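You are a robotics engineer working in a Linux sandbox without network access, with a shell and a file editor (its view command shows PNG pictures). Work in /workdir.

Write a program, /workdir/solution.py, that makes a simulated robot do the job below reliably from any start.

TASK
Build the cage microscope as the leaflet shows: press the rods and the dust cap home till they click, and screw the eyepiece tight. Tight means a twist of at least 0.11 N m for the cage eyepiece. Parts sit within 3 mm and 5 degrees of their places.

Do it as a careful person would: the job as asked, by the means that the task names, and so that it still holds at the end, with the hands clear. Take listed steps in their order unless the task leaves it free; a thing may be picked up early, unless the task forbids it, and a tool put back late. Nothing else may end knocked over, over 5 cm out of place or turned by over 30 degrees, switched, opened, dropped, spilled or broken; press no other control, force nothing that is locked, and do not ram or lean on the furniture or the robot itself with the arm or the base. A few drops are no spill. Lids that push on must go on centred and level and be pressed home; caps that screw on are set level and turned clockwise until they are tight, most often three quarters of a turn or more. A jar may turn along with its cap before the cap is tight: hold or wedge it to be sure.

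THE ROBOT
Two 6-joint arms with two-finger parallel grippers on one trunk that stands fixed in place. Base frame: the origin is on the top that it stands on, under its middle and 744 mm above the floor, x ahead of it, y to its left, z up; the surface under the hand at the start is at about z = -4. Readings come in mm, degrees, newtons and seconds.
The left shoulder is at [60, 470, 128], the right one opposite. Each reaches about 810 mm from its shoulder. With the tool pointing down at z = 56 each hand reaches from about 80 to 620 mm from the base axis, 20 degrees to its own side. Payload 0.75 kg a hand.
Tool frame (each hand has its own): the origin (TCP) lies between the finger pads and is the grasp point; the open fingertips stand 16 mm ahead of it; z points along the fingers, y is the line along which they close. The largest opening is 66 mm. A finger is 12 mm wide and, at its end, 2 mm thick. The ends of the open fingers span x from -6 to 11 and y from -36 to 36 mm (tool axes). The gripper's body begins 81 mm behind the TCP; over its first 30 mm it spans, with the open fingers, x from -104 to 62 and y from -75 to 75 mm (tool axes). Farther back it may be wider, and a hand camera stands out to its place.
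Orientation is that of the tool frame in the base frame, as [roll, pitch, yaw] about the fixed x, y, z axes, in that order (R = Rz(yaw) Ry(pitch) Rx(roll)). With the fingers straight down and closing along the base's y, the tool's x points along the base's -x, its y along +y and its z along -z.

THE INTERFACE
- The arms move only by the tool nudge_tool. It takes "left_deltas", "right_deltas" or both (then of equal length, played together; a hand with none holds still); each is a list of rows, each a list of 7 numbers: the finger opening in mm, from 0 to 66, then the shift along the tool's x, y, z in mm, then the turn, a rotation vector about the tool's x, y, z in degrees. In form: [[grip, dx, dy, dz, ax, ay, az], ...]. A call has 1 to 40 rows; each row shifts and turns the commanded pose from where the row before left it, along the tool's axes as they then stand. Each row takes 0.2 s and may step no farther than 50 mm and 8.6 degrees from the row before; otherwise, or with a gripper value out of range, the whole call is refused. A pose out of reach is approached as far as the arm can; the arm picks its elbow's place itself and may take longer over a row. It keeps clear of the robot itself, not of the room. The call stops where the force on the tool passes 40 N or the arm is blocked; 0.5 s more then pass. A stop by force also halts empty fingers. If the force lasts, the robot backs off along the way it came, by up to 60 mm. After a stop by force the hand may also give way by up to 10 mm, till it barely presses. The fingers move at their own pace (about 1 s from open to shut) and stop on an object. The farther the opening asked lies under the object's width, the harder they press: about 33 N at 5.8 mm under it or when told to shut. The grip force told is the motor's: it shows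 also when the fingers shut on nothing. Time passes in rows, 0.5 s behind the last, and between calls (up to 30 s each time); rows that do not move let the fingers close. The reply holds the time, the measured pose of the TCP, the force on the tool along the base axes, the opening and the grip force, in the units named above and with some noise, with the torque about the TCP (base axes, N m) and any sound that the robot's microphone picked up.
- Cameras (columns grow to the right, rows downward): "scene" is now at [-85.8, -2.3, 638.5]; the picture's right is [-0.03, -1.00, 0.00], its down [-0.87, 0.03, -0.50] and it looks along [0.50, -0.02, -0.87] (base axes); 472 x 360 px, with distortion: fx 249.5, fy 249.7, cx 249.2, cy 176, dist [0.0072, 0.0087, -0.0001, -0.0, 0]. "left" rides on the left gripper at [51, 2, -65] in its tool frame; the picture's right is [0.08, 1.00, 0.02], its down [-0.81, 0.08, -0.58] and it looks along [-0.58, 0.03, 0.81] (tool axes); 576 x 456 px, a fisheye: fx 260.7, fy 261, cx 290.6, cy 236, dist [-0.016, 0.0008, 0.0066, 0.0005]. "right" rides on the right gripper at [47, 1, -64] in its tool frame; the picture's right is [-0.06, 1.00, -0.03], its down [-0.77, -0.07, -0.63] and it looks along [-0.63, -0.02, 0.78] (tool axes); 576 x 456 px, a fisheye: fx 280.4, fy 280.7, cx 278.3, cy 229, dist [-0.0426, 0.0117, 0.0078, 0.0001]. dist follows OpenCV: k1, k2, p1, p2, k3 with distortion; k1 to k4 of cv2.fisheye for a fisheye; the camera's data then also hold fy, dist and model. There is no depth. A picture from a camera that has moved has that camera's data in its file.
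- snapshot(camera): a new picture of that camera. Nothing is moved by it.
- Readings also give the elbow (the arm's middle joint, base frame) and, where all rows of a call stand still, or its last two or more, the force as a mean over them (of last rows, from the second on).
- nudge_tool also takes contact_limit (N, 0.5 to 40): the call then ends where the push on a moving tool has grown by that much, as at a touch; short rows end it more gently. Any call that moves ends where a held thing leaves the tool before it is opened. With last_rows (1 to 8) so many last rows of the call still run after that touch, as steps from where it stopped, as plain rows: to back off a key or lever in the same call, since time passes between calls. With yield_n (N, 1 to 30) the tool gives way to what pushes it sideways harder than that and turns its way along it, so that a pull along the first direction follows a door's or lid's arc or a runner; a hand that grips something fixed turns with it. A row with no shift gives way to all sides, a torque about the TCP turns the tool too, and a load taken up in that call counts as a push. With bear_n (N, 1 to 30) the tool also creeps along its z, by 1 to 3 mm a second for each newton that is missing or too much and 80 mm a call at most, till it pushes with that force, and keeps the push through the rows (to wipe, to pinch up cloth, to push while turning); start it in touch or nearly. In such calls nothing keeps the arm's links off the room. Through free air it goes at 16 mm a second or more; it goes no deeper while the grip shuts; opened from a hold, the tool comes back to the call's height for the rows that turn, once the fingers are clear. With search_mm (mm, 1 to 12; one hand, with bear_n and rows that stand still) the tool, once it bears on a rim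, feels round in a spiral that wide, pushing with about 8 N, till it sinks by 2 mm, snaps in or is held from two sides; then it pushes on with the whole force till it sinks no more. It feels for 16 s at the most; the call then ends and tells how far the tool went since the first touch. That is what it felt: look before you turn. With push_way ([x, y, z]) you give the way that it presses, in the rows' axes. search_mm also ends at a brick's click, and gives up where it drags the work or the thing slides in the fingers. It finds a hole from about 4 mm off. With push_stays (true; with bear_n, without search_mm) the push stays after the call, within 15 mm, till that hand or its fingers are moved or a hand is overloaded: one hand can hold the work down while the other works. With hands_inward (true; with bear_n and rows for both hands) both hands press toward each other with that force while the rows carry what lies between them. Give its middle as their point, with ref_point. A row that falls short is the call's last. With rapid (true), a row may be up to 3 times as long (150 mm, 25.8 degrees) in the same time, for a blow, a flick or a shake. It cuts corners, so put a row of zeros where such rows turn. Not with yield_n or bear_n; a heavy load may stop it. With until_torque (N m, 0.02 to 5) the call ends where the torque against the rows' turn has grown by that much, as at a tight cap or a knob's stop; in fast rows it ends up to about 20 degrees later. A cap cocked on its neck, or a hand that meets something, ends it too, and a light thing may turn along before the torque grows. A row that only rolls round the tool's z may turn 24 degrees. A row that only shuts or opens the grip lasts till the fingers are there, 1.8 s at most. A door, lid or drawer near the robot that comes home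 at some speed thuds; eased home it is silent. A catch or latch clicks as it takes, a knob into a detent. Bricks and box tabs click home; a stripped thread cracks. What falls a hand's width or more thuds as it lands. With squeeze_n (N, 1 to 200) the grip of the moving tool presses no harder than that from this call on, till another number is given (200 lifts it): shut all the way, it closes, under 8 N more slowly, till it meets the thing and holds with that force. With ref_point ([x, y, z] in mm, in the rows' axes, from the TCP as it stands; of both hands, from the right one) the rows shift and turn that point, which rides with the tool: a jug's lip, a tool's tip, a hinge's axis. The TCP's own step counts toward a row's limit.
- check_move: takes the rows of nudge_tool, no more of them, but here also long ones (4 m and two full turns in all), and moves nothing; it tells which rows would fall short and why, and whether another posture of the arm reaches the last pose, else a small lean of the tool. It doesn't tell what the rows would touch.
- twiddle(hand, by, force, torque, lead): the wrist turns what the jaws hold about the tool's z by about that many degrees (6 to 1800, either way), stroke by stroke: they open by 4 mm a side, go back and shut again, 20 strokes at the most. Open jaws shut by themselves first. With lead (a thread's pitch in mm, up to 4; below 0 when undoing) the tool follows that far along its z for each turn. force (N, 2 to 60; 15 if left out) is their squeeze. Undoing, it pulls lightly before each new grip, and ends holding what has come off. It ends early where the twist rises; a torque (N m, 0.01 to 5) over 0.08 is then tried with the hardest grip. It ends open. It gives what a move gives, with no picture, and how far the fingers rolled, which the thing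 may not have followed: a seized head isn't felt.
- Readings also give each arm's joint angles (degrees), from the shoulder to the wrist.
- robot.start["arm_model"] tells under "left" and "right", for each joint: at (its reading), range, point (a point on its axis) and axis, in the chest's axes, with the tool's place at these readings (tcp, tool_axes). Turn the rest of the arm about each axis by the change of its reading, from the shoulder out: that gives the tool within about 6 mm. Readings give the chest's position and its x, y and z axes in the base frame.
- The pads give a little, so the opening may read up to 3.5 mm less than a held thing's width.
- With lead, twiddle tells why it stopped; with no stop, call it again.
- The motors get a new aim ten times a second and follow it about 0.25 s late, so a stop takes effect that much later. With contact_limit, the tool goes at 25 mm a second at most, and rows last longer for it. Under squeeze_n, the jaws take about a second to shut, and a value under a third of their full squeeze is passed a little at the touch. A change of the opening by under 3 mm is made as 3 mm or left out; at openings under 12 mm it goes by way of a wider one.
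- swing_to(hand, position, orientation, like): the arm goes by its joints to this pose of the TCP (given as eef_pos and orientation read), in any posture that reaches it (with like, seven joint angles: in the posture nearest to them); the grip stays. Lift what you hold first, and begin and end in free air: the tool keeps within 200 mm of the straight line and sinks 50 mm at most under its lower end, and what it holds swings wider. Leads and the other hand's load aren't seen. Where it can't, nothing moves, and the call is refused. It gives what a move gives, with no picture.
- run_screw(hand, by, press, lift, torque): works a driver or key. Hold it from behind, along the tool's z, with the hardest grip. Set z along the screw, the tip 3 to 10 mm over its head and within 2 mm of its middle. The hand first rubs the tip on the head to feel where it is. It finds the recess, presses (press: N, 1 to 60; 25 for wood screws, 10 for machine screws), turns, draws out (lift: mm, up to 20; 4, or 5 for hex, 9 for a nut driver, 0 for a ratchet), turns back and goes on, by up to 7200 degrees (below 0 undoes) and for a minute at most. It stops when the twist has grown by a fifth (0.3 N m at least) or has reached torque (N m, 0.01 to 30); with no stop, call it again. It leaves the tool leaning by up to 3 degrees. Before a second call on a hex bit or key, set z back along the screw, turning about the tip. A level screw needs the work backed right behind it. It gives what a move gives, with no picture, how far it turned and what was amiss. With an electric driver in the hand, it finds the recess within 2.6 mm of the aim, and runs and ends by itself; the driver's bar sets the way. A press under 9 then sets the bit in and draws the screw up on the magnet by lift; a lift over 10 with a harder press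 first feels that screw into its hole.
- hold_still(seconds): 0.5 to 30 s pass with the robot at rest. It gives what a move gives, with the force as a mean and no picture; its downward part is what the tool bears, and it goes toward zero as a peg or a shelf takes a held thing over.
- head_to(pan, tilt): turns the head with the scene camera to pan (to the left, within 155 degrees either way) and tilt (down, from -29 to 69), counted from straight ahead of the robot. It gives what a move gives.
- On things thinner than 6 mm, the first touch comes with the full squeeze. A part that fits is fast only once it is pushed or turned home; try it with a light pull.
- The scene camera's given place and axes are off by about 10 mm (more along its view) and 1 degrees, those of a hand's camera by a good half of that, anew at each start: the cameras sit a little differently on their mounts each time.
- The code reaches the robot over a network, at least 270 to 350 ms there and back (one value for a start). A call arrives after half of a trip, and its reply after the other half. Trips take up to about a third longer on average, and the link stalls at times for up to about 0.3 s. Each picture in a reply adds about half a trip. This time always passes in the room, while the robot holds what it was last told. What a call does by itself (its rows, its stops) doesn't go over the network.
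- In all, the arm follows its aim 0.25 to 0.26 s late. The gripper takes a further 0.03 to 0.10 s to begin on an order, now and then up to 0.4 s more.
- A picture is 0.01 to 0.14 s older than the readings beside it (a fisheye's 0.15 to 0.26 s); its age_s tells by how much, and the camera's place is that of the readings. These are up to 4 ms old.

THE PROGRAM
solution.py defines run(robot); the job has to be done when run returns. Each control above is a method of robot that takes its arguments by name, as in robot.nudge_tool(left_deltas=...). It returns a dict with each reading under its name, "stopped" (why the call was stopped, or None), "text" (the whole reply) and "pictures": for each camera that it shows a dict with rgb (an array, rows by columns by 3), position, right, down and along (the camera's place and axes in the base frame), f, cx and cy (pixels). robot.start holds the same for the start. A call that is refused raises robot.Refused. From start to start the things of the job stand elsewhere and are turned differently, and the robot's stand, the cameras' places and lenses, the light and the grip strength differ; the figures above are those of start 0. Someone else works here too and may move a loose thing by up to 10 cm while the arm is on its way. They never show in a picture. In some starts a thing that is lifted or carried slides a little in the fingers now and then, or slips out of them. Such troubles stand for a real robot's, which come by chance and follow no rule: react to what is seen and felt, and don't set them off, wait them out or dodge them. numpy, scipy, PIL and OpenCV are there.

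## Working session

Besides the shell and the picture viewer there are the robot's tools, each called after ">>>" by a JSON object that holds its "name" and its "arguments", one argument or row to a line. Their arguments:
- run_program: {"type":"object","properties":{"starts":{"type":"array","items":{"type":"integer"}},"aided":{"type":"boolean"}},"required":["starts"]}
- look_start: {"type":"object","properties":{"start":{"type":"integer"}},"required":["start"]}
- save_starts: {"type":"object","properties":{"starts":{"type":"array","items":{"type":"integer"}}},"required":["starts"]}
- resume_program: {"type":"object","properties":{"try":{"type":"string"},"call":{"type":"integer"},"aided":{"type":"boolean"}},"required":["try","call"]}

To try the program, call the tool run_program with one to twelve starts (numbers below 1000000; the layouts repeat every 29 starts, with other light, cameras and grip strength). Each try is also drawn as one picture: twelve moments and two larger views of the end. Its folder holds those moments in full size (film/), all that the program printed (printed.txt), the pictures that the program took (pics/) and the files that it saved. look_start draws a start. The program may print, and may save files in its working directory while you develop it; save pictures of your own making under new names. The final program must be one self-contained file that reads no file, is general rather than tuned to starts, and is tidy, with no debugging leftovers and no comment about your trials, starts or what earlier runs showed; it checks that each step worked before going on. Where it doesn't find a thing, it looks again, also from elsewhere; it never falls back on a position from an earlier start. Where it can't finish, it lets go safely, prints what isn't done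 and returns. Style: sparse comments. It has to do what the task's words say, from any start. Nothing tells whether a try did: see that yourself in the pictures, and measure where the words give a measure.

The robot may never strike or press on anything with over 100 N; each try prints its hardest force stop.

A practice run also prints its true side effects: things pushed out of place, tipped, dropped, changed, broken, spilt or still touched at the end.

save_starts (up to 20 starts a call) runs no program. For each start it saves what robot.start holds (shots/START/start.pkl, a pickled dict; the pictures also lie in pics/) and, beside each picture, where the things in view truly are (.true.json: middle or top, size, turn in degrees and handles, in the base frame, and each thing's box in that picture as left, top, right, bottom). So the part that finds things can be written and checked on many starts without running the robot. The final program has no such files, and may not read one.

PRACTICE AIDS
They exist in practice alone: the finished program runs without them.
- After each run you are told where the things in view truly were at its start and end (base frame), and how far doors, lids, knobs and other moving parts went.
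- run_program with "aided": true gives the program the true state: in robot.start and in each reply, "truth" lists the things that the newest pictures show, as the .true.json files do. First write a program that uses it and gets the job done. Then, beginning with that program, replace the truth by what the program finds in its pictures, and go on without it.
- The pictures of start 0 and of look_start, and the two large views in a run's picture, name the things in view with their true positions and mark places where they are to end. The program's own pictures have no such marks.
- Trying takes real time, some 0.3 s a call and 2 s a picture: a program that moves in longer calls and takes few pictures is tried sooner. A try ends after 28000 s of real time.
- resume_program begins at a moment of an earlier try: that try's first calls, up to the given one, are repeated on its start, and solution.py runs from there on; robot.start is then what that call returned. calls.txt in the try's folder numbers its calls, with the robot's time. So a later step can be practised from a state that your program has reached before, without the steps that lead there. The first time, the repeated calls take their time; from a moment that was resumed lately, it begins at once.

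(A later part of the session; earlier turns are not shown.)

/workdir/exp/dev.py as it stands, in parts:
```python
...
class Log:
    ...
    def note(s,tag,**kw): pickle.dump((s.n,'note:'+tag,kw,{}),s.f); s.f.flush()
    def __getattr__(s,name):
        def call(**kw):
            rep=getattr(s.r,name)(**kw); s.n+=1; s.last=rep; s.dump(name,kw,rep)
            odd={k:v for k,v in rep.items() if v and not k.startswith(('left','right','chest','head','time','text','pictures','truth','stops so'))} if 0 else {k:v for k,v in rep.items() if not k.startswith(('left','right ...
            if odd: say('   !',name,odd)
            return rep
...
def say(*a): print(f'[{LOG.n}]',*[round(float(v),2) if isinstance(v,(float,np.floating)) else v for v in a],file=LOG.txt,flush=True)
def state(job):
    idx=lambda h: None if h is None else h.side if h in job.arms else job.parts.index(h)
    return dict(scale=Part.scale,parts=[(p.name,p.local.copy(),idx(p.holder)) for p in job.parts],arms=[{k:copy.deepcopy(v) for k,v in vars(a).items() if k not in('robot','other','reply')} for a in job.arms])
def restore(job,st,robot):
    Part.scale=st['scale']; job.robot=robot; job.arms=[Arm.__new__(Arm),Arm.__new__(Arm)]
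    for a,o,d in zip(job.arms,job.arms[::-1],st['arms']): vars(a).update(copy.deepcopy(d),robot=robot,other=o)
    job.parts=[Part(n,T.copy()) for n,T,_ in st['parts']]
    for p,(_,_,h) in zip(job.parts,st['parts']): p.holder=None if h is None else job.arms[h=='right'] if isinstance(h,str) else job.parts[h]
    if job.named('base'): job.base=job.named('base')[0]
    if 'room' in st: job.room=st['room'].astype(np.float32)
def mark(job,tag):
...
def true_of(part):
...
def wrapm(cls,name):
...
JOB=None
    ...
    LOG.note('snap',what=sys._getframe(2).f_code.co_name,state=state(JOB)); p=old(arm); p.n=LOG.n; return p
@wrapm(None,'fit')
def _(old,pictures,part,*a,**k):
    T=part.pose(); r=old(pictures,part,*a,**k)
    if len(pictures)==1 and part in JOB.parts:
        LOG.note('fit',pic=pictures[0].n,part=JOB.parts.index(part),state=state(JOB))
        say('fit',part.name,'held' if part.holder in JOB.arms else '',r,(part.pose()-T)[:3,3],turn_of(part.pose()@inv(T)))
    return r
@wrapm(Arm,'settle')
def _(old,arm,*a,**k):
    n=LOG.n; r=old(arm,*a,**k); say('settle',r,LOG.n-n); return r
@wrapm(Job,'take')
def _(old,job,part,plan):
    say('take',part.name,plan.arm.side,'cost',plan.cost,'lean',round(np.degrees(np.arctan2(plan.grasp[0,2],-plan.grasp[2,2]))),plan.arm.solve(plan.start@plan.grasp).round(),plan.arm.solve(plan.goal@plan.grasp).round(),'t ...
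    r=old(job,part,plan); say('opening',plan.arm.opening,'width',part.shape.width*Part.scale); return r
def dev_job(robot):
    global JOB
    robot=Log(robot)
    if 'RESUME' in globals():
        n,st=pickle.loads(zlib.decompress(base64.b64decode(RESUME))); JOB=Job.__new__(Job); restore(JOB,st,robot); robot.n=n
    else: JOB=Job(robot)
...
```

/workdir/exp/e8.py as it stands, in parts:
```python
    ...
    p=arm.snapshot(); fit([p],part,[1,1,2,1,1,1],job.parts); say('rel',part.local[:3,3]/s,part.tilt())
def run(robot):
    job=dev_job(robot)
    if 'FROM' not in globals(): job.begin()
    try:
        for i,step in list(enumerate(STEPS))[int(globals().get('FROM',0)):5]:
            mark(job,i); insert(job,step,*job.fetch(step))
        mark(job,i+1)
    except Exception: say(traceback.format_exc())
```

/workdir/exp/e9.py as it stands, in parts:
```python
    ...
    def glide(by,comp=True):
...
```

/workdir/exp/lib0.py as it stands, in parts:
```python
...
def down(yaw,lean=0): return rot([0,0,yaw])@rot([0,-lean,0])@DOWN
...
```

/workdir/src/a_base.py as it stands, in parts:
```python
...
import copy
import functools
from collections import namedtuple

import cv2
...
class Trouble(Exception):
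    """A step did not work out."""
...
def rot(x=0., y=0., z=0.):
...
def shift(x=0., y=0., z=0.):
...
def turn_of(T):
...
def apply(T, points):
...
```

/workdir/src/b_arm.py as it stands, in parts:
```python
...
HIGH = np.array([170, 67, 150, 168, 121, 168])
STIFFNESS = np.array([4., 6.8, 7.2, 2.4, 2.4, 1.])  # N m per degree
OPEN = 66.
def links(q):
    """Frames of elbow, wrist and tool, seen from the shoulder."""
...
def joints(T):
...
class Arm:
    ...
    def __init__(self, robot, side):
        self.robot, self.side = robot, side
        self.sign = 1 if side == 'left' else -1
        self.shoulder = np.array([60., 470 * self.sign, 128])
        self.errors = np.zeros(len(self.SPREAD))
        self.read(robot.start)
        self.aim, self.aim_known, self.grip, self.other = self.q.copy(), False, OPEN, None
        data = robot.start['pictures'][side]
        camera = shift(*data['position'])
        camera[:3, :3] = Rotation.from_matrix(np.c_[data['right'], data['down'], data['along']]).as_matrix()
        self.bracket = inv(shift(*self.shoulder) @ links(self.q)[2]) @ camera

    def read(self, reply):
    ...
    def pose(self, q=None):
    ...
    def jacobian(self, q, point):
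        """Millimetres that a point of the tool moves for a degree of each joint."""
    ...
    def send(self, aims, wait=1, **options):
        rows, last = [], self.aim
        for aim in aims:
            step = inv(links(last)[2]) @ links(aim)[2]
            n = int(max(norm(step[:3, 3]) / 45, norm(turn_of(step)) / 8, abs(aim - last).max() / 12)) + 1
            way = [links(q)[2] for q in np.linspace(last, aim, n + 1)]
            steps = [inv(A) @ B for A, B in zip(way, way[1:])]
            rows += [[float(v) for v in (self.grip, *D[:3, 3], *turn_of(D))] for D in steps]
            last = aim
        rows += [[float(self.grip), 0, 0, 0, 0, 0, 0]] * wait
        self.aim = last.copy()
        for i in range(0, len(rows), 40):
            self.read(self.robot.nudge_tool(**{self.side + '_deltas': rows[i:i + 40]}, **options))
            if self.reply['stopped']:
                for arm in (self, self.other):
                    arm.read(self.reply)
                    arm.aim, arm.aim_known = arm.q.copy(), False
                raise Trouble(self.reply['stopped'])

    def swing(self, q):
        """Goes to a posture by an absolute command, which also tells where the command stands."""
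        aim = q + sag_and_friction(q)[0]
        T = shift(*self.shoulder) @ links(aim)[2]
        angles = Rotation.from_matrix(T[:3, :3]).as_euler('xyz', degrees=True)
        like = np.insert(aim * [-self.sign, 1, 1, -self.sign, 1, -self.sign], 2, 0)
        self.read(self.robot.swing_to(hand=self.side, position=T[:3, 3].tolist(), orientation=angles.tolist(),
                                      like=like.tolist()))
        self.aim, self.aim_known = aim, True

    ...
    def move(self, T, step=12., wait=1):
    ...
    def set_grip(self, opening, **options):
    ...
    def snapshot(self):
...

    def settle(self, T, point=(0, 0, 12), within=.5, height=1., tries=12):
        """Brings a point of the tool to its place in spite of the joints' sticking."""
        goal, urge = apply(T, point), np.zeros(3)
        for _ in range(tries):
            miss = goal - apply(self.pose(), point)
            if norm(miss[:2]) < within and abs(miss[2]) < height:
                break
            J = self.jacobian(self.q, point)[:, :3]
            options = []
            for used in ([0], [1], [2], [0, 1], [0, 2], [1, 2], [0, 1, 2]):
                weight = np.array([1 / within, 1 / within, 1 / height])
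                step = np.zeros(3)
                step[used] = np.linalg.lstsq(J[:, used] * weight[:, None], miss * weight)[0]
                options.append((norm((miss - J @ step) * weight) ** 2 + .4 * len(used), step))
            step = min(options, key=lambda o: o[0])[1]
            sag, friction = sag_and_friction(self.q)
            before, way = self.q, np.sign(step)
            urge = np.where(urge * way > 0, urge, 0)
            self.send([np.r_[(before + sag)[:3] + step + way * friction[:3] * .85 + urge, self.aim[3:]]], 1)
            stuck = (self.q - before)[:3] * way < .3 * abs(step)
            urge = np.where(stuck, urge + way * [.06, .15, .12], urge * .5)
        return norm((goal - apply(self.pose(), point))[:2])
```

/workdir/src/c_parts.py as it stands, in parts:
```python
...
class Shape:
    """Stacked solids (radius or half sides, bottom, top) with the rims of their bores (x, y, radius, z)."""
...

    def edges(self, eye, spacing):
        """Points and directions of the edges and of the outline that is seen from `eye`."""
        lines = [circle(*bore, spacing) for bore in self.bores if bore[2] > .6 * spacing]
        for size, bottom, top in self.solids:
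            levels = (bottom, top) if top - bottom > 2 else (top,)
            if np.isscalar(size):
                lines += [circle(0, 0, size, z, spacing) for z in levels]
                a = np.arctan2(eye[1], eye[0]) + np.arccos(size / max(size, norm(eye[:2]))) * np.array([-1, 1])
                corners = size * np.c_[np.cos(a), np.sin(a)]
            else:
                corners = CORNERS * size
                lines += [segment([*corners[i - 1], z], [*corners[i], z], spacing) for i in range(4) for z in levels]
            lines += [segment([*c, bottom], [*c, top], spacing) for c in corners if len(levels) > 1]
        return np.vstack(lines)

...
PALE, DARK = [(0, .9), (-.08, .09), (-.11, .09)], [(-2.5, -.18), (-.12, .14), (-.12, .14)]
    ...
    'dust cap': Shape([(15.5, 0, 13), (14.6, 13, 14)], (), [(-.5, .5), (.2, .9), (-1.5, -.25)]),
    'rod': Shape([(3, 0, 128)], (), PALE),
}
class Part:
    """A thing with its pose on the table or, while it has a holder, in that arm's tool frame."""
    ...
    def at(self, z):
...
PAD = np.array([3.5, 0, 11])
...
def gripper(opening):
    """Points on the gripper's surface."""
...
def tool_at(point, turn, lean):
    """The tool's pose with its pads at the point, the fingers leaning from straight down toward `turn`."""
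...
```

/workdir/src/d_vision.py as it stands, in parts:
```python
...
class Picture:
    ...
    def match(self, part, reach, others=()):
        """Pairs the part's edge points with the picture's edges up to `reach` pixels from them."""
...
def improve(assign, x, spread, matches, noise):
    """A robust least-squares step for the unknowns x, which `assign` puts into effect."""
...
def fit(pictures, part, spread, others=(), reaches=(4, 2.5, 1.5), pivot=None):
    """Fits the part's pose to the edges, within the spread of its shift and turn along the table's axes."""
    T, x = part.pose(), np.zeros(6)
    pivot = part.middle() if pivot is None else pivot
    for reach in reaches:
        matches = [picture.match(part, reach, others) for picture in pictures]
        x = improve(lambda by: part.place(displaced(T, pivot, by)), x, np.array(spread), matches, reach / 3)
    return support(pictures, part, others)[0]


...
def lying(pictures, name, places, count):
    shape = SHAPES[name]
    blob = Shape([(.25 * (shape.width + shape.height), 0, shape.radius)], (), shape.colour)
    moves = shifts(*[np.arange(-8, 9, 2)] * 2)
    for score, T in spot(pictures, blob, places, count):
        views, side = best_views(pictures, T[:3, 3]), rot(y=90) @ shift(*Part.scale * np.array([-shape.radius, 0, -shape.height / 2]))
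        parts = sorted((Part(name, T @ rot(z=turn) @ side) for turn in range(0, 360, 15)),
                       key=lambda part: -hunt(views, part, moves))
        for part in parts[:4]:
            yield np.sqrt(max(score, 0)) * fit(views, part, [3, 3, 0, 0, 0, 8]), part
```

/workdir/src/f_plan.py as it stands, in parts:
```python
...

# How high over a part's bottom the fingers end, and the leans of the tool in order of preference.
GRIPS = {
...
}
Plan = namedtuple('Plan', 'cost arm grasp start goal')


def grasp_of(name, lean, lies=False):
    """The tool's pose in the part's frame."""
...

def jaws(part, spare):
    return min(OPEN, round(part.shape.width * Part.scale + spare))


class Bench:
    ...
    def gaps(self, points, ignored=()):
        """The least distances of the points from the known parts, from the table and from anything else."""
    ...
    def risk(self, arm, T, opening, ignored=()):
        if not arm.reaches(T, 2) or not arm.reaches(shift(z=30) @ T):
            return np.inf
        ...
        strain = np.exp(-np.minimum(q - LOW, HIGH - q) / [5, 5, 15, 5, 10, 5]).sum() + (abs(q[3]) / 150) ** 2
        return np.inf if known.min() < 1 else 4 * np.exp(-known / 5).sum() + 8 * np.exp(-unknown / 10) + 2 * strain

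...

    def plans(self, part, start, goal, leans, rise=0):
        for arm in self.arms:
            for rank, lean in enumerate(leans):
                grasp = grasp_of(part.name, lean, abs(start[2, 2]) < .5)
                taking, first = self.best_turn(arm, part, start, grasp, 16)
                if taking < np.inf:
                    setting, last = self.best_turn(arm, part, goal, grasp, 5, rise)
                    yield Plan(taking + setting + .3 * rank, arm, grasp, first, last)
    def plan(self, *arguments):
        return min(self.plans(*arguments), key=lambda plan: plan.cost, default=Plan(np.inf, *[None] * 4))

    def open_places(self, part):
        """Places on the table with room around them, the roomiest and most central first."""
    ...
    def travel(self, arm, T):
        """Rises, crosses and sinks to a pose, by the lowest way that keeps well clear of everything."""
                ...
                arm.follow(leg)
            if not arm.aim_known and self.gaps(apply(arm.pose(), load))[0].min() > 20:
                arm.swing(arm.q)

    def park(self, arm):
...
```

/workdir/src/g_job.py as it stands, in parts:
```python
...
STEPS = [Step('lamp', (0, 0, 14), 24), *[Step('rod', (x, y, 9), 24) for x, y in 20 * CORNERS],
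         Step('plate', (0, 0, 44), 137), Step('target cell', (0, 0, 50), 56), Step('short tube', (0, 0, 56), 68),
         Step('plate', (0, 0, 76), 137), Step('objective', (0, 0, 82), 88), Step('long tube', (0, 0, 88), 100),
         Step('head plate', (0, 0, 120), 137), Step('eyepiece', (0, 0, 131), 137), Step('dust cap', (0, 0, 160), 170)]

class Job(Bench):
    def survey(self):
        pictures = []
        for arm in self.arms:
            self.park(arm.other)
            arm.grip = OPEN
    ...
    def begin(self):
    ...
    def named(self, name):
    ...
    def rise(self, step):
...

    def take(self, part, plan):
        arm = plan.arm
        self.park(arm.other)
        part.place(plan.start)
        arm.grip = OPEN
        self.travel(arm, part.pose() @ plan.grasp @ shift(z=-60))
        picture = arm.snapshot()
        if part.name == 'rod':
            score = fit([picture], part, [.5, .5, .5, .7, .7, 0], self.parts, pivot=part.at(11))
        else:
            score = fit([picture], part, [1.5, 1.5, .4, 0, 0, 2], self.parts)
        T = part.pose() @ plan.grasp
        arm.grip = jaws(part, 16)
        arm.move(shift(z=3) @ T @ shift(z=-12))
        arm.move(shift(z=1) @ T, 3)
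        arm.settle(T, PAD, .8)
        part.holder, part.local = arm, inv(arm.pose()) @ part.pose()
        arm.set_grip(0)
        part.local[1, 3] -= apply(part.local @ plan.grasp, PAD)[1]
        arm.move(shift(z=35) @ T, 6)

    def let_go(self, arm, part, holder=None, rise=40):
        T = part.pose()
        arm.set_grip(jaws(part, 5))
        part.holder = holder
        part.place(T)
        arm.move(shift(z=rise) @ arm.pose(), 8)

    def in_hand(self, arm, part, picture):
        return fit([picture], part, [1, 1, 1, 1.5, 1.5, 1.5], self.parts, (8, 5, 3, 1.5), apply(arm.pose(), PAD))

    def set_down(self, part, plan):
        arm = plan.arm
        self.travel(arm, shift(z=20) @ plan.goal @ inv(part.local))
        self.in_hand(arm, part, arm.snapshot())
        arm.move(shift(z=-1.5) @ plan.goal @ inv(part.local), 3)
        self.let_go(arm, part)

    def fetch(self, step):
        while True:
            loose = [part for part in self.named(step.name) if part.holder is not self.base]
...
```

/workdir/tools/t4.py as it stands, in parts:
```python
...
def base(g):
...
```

>>> {"name": "run_program", "arguments": {
  "starts": [0],
  "aided": true
}}

```text
start 0: the program ran to its end; ended at 1562 s after 978 calls; force stops 0; side effects: none; picture: runs/018_start0/film.png
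truly, at the start (base frame, mm): cage base middle [292.0, -13.0, 9.0], turned 78.0 degrees; lamp puck middle [513.0, -328.0, 12.0], turned 165.0 degrees; cage plate middle [130.0, -213.0, 3.0], turned 85.0 degrees; target cell middle [173.0, -55.0, 6.0], turned 25.0 degrees; short spacer tube middle [480.0, 37.0, 7.0], turned -81.0 degrees; cage plate middle [209.0, -318.0, 3.0], turned 131.0 degrees; objective cell middle [404.0, 14.0, 6.0], turned -140.0 degrees; long spacer tube middle [324.0, -186.0, 13.0], turned -116.0 degrees; head plate middle [206.0, -151.0, 5.0], turned 122.0 degrees; cage rod middle [205.0, 215.0, 67.0], turned -163.0 degrees; cage rod middle [239.0, 184.0, 67.0], turned 69.0 degrees; cage rod middle [274.0, 153.0, 67.0], turned 59.0 degrees; cage rod middle [309.0, 122.0, 67.0], turned 88.0 degrees; cage eyepiece middle [534.0, 163.0, 12.0], turned -51.0 degrees; dust cap middle [428.0, -236.0, 4.0], turned 103.0 degrees; rod stand middle [257.0, 168.0, 11.0], turned -132.0 degrees
truly, at the end (base frame, mm): cage base middle [292.0, -13.0, 9.0], turned 78.0 degrees; lamp puck middle [513.0, -328.0, 12.0], turned 165.0 degrees; cage plate middle [130.0, -213.0, 3.0], turned 85.0 degrees; target cell middle [173.0, -55.0, 6.0], turned 25.0 degrees; short spacer tube middle [480.0, 37.0, 7.0], turned -81.0 degrees; cage plate middle [209.0, -318.0, 3.0], turned 131.0 degrees; objective cell middle [404.0, 14.0, 6.0], turned -140.0 degrees; long spacer tube middle [324.0, -186.0, 13.0], turned -116.0 degrees; head plate middle [206.0, -151.0, 5.0], turned 122.0 degrees; cage rod middle [205.0, 215.0, 67.0], turned -163.0 degrees; cage rod middle [239.0, 184.0, 67.0], turned 69.0 degrees; cage rod middle [274.0, 153.0, 67.0], turned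 59.0 degrees; cage rod middle [309.0, 122.0, 67.0], turned 88.0 degrees; cage eyepiece middle [534.0, 163.0, 12.0], turned -51.0 degrees; dust cap middle [428.0, -236.0, 4.0], turned 103.0 degrees; expander lens middle [334.0, 463.0, 42.0], turned -82.0 degrees
```

```bash
cd /workdir && cat runs/018*/dev.txt | grep -v taken
```

```text
[52] rod A calls 5.0 mean [ 0.39 -0.34 -0.16 -0.05 -0.19 -0.56] rms [0.56 0.73 0.77 0.52 0.73 1.12] final [0.2 0.3 0.4 0.4 0.5 0.7 1.  1.1 1.2 1.8]
[123] rod B calls 7.1 mean [-0.06  0.02 -0.9  -0.54  0.09 -0.38] rms [0.3  0.45 1.03 1.28 0.71 0.98] final [0.2 0.4 0.5 0.6 0.9 1.  1.2 1.4 2.  3.3]
[153] rod C calls 3.0 mean [-0.12 -0.34 -0.12 -0.13 -0.49  0.36] rms [0.51 0.63 0.34 0.63 0.74 0.87] final [0.3 0.6 0.6 0.7 0.9 0.9 0.9 1.1 1.1 1.8]
[203] rod D calls 5.0 mean [ 0.1   0.01  0.27  0.14 -0.08  0.07] rms [0.35 0.56 0.91 0.54 0.68 0.66] final [0.2 0.3 0.3 0.3 0.4 0.6 0.8 0.9 1.4 1.8]
[253] rod near A calls 5.0 mean [ 0.47 -0.2   0.33 -0.15 -0.18 -0.17] rms [0.77 0.31 0.56 0.78 0.35 0.59] final [0.2 0.2 0.2 0.5 0.5 0.6 0.7 0.8 0.9 2.1]
[332] rod near B calls 7.9 mean [-0.13 -0.07 -0.37 -0.11 -0.02 -0.62] rms [0.37 0.65 1.22 0.82 0.51 1.11] final [0.1 0.2 0.3 0.4 0.5 0.8 0.9 1.  1.4 2.1]
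[362] rod near C calls 3.0 mean [ 0.29  0.43 -0.63 -0.44 -0.04 -0.18] rms [0.56 0.8  1.13 0.67 0.66 0.74] final [0.3 0.4 0.6 0.6 0.8 1.  1.1 1.2 1.2 1.4]
[412] rod near D calls 5.0 mean [ 0.11 -0.02  0.21  0.16  0.01  0.5 ] rms [0.47 0.49 0.75 0.48 0.49 0.84] final [0.1 0.3 0.6 0.7 0.7 0.7 0.7 0.8 0.9 0.9]
[462] plate A calls 5.0 mean [ 0.38 -0.18  0.33  0.38 -0.15 -0.1 ] rms [0.92 0.45 1.22 0.55 0.42 1.78] final [0.2 0.3 0.3 0.3 0.5 0.5 0.6 0.6 0.9 1.5]
[507] plate B calls 4.5 mean [ 0.16 -0.15 -2.55 -0.24 -0.15  0.79] rms [0.24 0.46 3.16 1.01 0.41 2.16] final [0.2 0.3 0.4 0.5 0.6 0.7 0.8 1.6 1.7 2.1]
[537] plate C calls 3.0 mean [-0.08 -0.15 -0.81  0.29 -0.43  1.02] rms [0.5  0.67 1.4  0.83 0.84 1.49] final [0.2 0.5 0.6 0.6 0.8 0.9 1.3 1.4 1.5 2.3]
[587] plate D calls 5.0 mean [ 0.23 -0.28  0.37  0.16 -0.21 -0.04] rms [0.39 0.46 1.35 0.37 0.44 0.9 ] final [0.1 0.1 0.2 0.4 0.4 0.6 0.6 0.6 0.9 1. ]
[637] lean A calls 5.0 mean [-0.08 -0.49 -0.04 -0.06 -0.51 -0.04] rms [0.67 1.23 0.56 0.34 1.14 0.69] final [0.2 0.4 0.6 0.7 0.7 1.1 1.1 1.4 1.9 2.1]
[699] lean B calls 6.2 mean [-0.3   0.25 -0.02  0.02 -0.13 -0.76] rms [0.48 0.48 0.75 0.47 0.51 1.15] final [0.4 0.5 0.5 0.5 0.6 0.8 0.8 0.9 0.9 0.9]
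[729] lean C calls 3.0 mean [-0.31 -0.12 -0.19 -0.21  0.05 -0.52] rms [0.53 0.63 0.52 0.34 0.73 0.89] final [0.4 0.5 0.6 0.6 0.6 0.7 0.9 1.  1.1 1.3]
[779] lean D calls 5.0 mean [-0.2  -0.14  0.02  0.01 -0.21  0.14] rms [0.43 0.66 0.58 0.33 0.74 0.59] final [0.1 0.2 0.4 0.4 0.4 0.6 0.6 0.6 0.8 2.1]
[829] lean side A calls 5.0 mean [ 0.24 -0.12 -0.29  0.02 -0.14 -0.8 ] rms [0.5  0.53 0.94 0.54 0.56 1.08] final [0.2 0.3 0.4 0.5 0.7 0.7 0.8 0.9 1.2 1.4]
[898] lean side B calls 6.9 mean [-0.02  0.06 -0.38 -0.09 -0.05 -1.1 ] rms [0.36 0.31 0.92 0.92 0.56 1.74] final [0.2 0.5 0.5 0.7 0.8 0.8 0.9 1.  1.6 2.2]
[928] lean side C calls 3.0 mean [ 0.1  -0.23  0.27  0.01 -0.47  0.74] rms [0.35 0.64 0.77 0.31 0.7  0.91] final [0.3 0.3 0.3 0.4 0.4 0.5 0.7 0.8 1.  1.7]
[978] lean side D calls 5.0 mean [ 0.14 -0.23 -0.32  0.2  -0.28 -0.55] rms [0.43 0.68 0.83 0.5  0.72 1.01] final [0.1 0.4 0.6 0.6 0.7 0.8 1.  1.1 1.3 1.4]
```

```bash
cd /workdir && python3 - <<'EOF'
import re
def sub(f,a,b,n=1):
    t=open(f).read(); assert a in t,(f,a); open(f,'w').write(t.replace(a,b) if n==0 else t.replace(a,b,n))
f='src/b_arm.py'
t=open(f).read(); t=t[:t.index('    def settle(')]+'''    def glide(self, by):
        """Shifts the command without turning it, which the motors follow more evenly."""
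        side = np.radians(np.cross([0, 0, 1], links(self.q)[1][:3, 3]))
        turn, lead = by @ side / (side @ side), self.aim[0] - self.q[0]
        wanted = turn + .3 * np.sign(turn) if abs(turn) * norm(side) > .3 else np.clip(lead, -.15, .15)
        by, T = by + side * (wanted - lead - turn), links(self.aim)[2]
        self.send([joints(shift(*by * t) @ T) for t in np.linspace(0, 1, int(norm(by) / 1.5) + 2)[1:]])

    def sink(self, point, goal, gain):
        self.glide((goal - apply(self.pose(), point)) * [gain, gain, 1])

    def hover(self, T, point, within, tries=6):
        """Lowers a point of the tool to its place, anew till the sticking joints leave it close enough."""
        goal = apply(T, point)
        for attempt in range(tries):
            self.move(shift(z=16) @ T)
            self.swing(self.q)
            self.move(shift(z=7) @ T, 3)
            self.sink(point, goal + [0, 0, 3], .8)
            self.sink(point, goal, .5)
            if norm((goal - apply(self.pose(), point))[:2]) < within + .1 * attempt:
                break

    def bear(self, force):
        """Adds to the downward push without pushing sideways."""
        lead = np.radians(self.jacobian(self.q, PAD).T @ [0, 0, -force]) / STIFFNESS
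        self.send(np.linspace(self.aim, self.aim + lead, 4)[1:])
'''
open(f,'w').write(t)
sub(f,"STIFFNESS = np.array([4., 6.8, 7.2, 2.4, 2.4, 1.])  # N m per degree","STIFFNESS = np.array([70, 119, 126, 42, 42, 17.])  # N mm per square degree")
sub(f,"lead = np.radians(self.jacobian(self.q, PAD).T @ [0, 0, -force]) / STIFFNESS","lead = self.jacobian(self.q, PAD).T @ [0, 0, -force] / STIFFNESS")
sub(f,"self.aim, self.aim_known, self.grip, self.other = self.q.copy(), False, OPEN, None","self.aim, self.grip, self.other, self.heard = self.q.copy(), OPEN, None, ''")
sub(f,"arm.aim, arm.aim_known = arm.q.copy(), False","arm.aim = arm.q.copy()")
sub(f,"self.aim, self.aim_known = aim, True","self.aim = aim")
sub(f,"            if self.reply['stopped']:","            self.heard += self.reply.get('heard', '')\n            if self.reply['stopped']:")
f='src/c_parts.py'
sub(f,"'rod': Shape([(3, 0, 128)], (), PALE),","'rod': Shape([(3, 2, 126), (1.8, 126, 128)], (), PALE),")
f='src/d_vision.py'
sub(f,"matches = [picture.match(part, reach, others) for picture in pictures]\n        x = improve(lambda","matches = [picture.match(member, reach, others) for picture in pictures\n                   for member in {part, *others} if part in (member, member.holder)]\n        x = improve(lambda")
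f='src/f_plan.py'
sub(f,"""            if not arm.aim_known and self.gaps(apply(arm.pose(), load))[0].min() > 20:
                arm.swing(arm.q)
""","        arm.swing(arm.q)\n")
t=open(f).read(); a=t.index('# How high over'); b=t.index('def jaws')
t=t[:a]+'''# How high over a part's bottom the fingers end, how far short of its axis, and the tool's leans by preference.
GRIPS = {
    'lamp': (16, 0, (0, 15, 30, 45)),
    'rod': (112, 0, (0, 12, 24, 36)),
    'plate': (3, 0, (0, 15, 30, 42)),
    'target cell': (9, 0, (42, 48, 36)),
    'short tube': (7, 1.5, (52, 56, 48)),
    'objective': (9, 0, (42, 36, 30, 48)),
    'long tube': (20, 1, (45, 52, 30, 15, 0)),
    'head plate': (3, 0, (0, 15, 30, 42)),
    'eyepiece': (14, 0, (0,)),
    'dust cap': (4, 0, (0, 15, 30, 45)),
}
Plan = namedtuple('Plan', 'cost arm grasp start goal')


def upright_grasps(name, leans=None):
    """Poses of the tool in the frame of a part that stays upright."""
    height, short, usual = GRIPS[name]
    tools = [tool_at([-short, 0, 0], 0, lean) for lean in leans or usual]
    return [shift(z=height * Part.scale - apply(T, gripper(OPEN))[:, 2].min()) @ T for T in tools]


def turning_grasps(shape, lean):
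    """Poses of the tool at about this angle to a part's axis, from which the part can be tipped."""
    height = Part.scale * max(shape.height / 2 - 2, shape.height - 25)
    return [tool_at([0, 0, height], 0, side * (lean + more)) for more in (0, -6, 6) for side in (-1, 1)]


'''+t[b:]
open(f,'w').write(t)
sub(f,"""    def plans(self, part, start, goal, leans, rise=0):
        for arm in self.arms:
            for rank, lean in enumerate(leans):
                grasp = grasp_of(part.name, lean, abs(start[2, 2]) < .5)
""","""    def plans(self, part, start, goal, grasps, rise=0):
        for arm in self.arms:
            for rank, grasp in enumerate(grasps):
""")
sub(f,"grasp, 5, rise)","grasp, 3, rise)")
sub(f,"known.min() < 1 else","known.min() < .3 else")
f='src/g_job.py'
t=open(f).read(); t=t[:t.index('    def take(')]+'''    def take(self, part, plan):
        arm = plan.arm
        self.park(arm.other)
        part.place(plan.start)
        arm.grip = OPEN
        self.travel(arm, shift(z=25) @ part.pose() @ plan.grasp @ shift(z=-35))
        picture = arm.snapshot()
        if part.name == 'rod':
            score = fit([picture], part, [.5, .5, .5, .7, .7, 0], self.parts, pivot=part.at(11))
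        else:
            score = fit([picture], part, [1.5, 1.5, .4, 0, 0, 2], self.parts)
        T = part.pose() @ plan.grasp
        arm.grip = jaws(part, 16)
        arm.hover(T, PAD, 1.2)
        part.holder, part.local = arm, inv(arm.pose()) @ part.pose()
        arm.set_grip(0)
        part.local[1, 3] -= apply(part.local @ plan.grasp, PAD)[1]
        arm.move(shift(z=35) @ T, 6)

    def let_go(self, arm, part, holder=None, rise=40):
        arm.swing(arm.q)
        T = part.pose()
        arm.set_grip(jaws(part, 3))
        part.holder = holder
        part.place(T)
        arm.move(shift(z=rise) @ arm.pose(), 5)

    def in_hand(self, arm, part, pictures):
        return fit(pictures, part, [.7, .7, .5, 1.5, 1.5, 1.5], self.parts, (6, 4, 2.5, 1.5), apply(arm.pose(), PAD))

    def set_down(self, part, plan):
        arm = plan.arm
        self.travel(arm, shift(z=20) @ plan.goal @ inv(part.local))
        self.in_hand(arm, part, [arm.snapshot()])
        arm.move(shift(z=-1.5) @ plan.goal @ inv(part.local), 3)
        self.let_go(arm, part)

    def fetch(self, step):
        while True:
            loose = [part for part in self.named(step.name) if part.holder is not self.base]
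            onward = self.seat(step), upright_grasps(step.name), self.rise(step)
            plans = [(self.plan(p, p.pose(), *onward), p) for p in loose if p.tilt() < 45]
            plan, part = min(plans, key=lambda o: o[0].cost, default=(NO_PLAN, loose[0]))
            if plan.cost < np.inf:
                self.take(part, plan)
                return part, plan
            plan = self.staging(part, onward)
            self.take(part, plan)
            self.set_down(part, plan)

    def staging(self, part, onward):
        """A move to an open place that brings the part nearer to a pose from which it can be built in."""
        tilt, places = 90 * round(part.tilt() / 90), list(itertools.islice(self.open_places(part), 12))
        for after in dict.fromkeys([max(tilt - 90, 0), tilt]):
            grasps = turning_grasps(part.shape, (tilt + after) / 2) if tilt else upright_grasps(part.name, (0, 15, 30, 45))
            options = []
            for place, turn in itertools.product(places, range(0, 360, 60 if after == 90 else 360)):
                T = place @ rot(z=turn) @ part.shape.resting(after)
                first = self.plan(part, part.pose(), T, grasps)
                if first.cost < np.inf:
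                    then = (place, turning_grasps(part.shape, after - 45)) if after else onward
                    options.append((first.cost + self.plan(part, T, *then).cost, first))
                if sum(cost < np.inf for cost, _ in options) == 4:
                    break
            cost, plan = min(options, key=lambda option: option[0], default=(np.inf, None))
            if cost < np.inf:
                return plan
        raise Trouble(f'the {part.name} cannot be reached')

    def insert(self, step, part, plan):
        arm, seat = plan.arm, inv(self.base.pose()) @ plan.goal
        entry = (step.entry - step.seat[2]) * Part.scale
        if step.name in NESTED:
            seat[:2, 3] = self.built[-1].local[:2, 3]

        def tool(height):
            return shift(z=height) @ self.base.pose() @ seat @ inv(part.local)

        def height():
            return (part.pose() - self.base.pose() @ seat)[2, 3]

        pictures = [arm.snapshot()]
        self.travel(arm, tool(self.rise(step)))
        for attempt in range(12):
            pictures.append(arm.snapshot())
            fit(pictures[-1:], self.base, [1.5, 1.5, .7, .15, .15, 1], self.parts)
            self.in_hand(arm, part, pictures)
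            if height() > entry + 35:
                arm.move(tool(height() - 5), 3)
                arm.move(tool(entry + 18), 5)
                pictures.append(arm.snapshot())
                fit(pictures[-1:], self.base, [1.5, 1.5, .7, .15, .15, 1], self.parts)
                self.in_hand(arm, part, pictures)
            T = shift(*.6 * attempt ** .5 * rot(z=137 * attempt)[:2, 0]) @ tool(entry + 2.5)
            foot = part.local[:3, 3]
            arm.hover(T, foot, .55)
            arm.sink(foot, apply(T, foot) - [0, 0, 7], .25)
            if entry - 3.5 < height() < entry - 1:
                arm.glide(np.array([0, 0, -2.5]))
            if height() < entry - 3:
                break
            arm.move(tool(entry + 18), 4)
            pictures = []
        else:
            raise Trouble(f'the {part.name} does not go in')
        arm.heard = ''
        arm.move(tool(-1.5), 3)
        if step.name in CLICKING:
            while 'snap' not in arm.heard and height() > -5:
                arm.bear(5)
        self.let_go(arm, part, self.base, max(40, self.rise(step) - 10))
        part.local = seat
        fit([arm.snapshot()], part, [.5, .5, 2, 1, 1, 1], self.parts)
        self.built.append(part)
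'''
t=t.replace("\n\n\nclass Job(Bench):\n","""
NESTED = 'target cell', 'short tube', 'objective', 'long tube', 'eyepiece', 'dust cap'
CLICKING = 'rod', 'dust cap'


class Job(Bench):
    def __init__(self, robot):
        super().__init__(robot)
        self.base, self.built = None, []

""")
open(f,'w').write(t)
sub('src/f_plan.py',"Plan = namedtuple('Plan', 'cost arm grasp start goal')","Plan = namedtuple('Plan', 'cost arm grasp start goal')\nNO_PLAN = Plan(np.inf, None, None, None, None)")
sub('src/f_plan.py',"default=Plan(np.inf, *[None] * 4))","default=NO_PLAN)")
sub('src/a_base.py',"import functools\n","import functools\nimport itertools\n")
sub('src/c_parts.py',"    def edges(self, eye, spacing):\n        \"\"\"Points","""    def resting(self, tilt):
        \"\"\"The pose in which it rests on the table: upright, on its side or upside down.\"\"\"
        middle = Part.scale * self.height / 2
        return shift(z=Part.scale * self.width / 2 if tilt == 90 else middle) @ rot(y=tilt) @ shift(z=-middle)

    def edges(self, eye, spacing):
        \"\"\"Points""")
sub('src/d_vision.py',"rot(y=90) @ shift(*Part.scale * np.array([-shape.radius, 0, -shape.height / 2]))","shape.resting(90)")
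f='exp/dev.py'
t=open(f).read(); a=t.index("@wrapm(None,'fit')"); b=t.index("@wrapm(Job,'take')")
t=t[:a]+'''@wrapm(None,'fit')
def _(old,pictures,part,*a,**k):
    T=part.pose(); r=old(pictures,part,*a,**k)
    if JOB.base and part in JOB.parts:
        LOG.note('fit',pic=pictures[-1].n,part=JOB.parts.index(part),state=state(JOB))
        say('fit',part.name,'held' if part.holder in JOB.arms else '',r,(part.pose()-T)[:3,3],turn_of(part.pose()@inv(T)))
    return r
def held(arm):
    return [(p.name,(inv(JOB.base.pose())@p.pose())[:3,3]/Part.scale,true_of(p)) for p in JOB.parts if p.holder is arm]
@wrapm(Arm,'hover')
def _(old,arm,T,point,*a,**k):
    n=LOG.n; r=old(arm,T,point,*a,**k); say('hover',apply(arm.pose(),point)-apply(T,point),turn_of(arm.pose()@inv(T)),LOG.n-n); return r
for m in ('sink','move','glide','bear'):
    @wrapm(Arm,m)
    def _(old,arm,*a,m=m,**k):
        r=old(arm,*a,**k)
        if sys._getframe(2).f_code.co_name in('insert','engage','press','screw','lower'): say(' ',m,*sum(held(arm),()),arm.force)
        return r
'''+t[b:]
t=t.replace("'truth','stops so')) and v is not None}","'truth','stops so','taken')) and v is not None}")
t=t.replace("return dict(scale=Part.scale,","return dict(built=[job.parts.index(p) for p in job.built],scale=Part.scale,")
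t=t.replace("    if job.named('base'): job.base","    job.built=[job.parts[i] for i in st.get('built',[])]\n    for a in job.arms: a.heard=''\n    if job.named('base'): job.base")
open(f,'w').write(t)
open('exp/e8.py','w').write('''def run(robot):
    job=dev_job(robot)
    if 'FROM' not in globals(): job.begin()
    try:
        for i,step in list(enumerate(STEPS))[int(globals().get('FROM',0)):12]:
            mark(job,i); part,plan=job.fetch(step); job.insert(step,part,plan); say('done',part.local[:3,3]/Part.scale,true_of(part),true_of(job.base))
        mark(job,i+1)
    except Exception: say(traceback.format_exc())
''')
EOF
cat > tools/sub.py <<'EOF'
def sub(f,a,b):
    f='/workdir/'+f; t=open(f).read(); assert t.count(a)==1,(f,a,t.count(a)); open(f,'w').write(t.replace(a,b))
def cut(f,a,b,new):
    f='/workdir/'+f; t=open(f).read(); i=t.index(a); j=t.index(b,i+1) if b else len(t); open(f,'w').write(t[:i]+new+t[j:])
EOF
python3 tools/build.py dev e8 13@0
```

```text
resume at call 47
```

>>> {"name": "resume_program", "arguments": {
  "try": "013_start0",
  "call": 47,
  "aided": true
}}

```text
start 0: the program ran to its end; ended at 1225 s after 645 calls; force stops 0; side effects: wj long tube is still touched; picture: runs/019_start0/film.png
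truly, at the start (base frame, mm): cage base middle [292.0, -13.0, 9.0], turned 78.0 degrees; lamp puck middle [513.0, -328.0, 12.0], turned 165.0 degrees; cage plate middle [130.0, -213.0, 3.0], turned 85.0 degrees; target cell middle [173.0, -55.0, 6.0], turned 25.0 degrees; short spacer tube middle [480.0, 37.0, 7.0], turned -81.0 degrees; cage plate middle [209.0, -318.0, 3.0], turned 131.0 degrees; objective cell middle [404.0, 14.0, 6.0], turned -140.0 degrees; long spacer tube middle [324.0, -186.0, 13.0], turned -116.0 degrees; head plate middle [206.0, -151.0, 5.0], turned 122.0 degrees; cage rod middle [205.0, 215.0, 67.0], turned -163.0 degrees; cage rod middle [239.0, 184.0, 67.0], turned 69.0 degrees; cage rod middle [274.0, 153.0, 67.0], turned 59.0 degrees; cage rod middle [309.0, 122.0, 67.0], turned 88.0 degrees; cage eyepiece middle [534.0, 163.0, 12.0], turned -51.0 degrees; dust cap middle [428.0, -236.0, 4.0], turned 103.0 degrees; rod stand middle [257.0, 168.0, 11.0], turned -132.0 degrees
truly, at the end (base frame, mm): cage base middle [292.0, -13.0, 9.0], turned 78.0 degrees; cage plate middle [293.0, -13.0, 44.0], turned 78.0 degrees; target cell middle [293.0, -13.0, 53.0], turned 104.0 degrees; short spacer tube middle [292.0, -13.0, 61.0], turned -152.0 degrees; cage plate middle [231.0, -393.0, 3.0], turned 125.0 degrees; objective cell middle [293.0, -13.0, 72.0], turned 152.0 degrees; long spacer tube middle [291.0, -15.0, 131.0], turned 50.0 degrees; head plate middle [206.0, -151.0, 5.0], turned 122.0 degrees; cage rod middle [317.0, 3.0, 73.0], turned -27.0 degrees; cage rod middle [308.0, -37.0, 73.0], turned 173.0 degrees; cage rod middle [268.0, -29.0, 73.0], turned 164.0 degrees; cage rod middle [276.0, 12.0, 73.0], turned -169.0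 degrees; cage eyepiece middle [534.0, 163.0, 12.0], turned -51.0 degrees; dust cap middle [428.0, -236.0, 4.0], turned 103.0 degrees; expander lens middle [334.0, 463.0, 42.0], turned -82.0 degrees; steering mirror middle [278.0, 455.0, 42.0], turned -82.0 degrees
```

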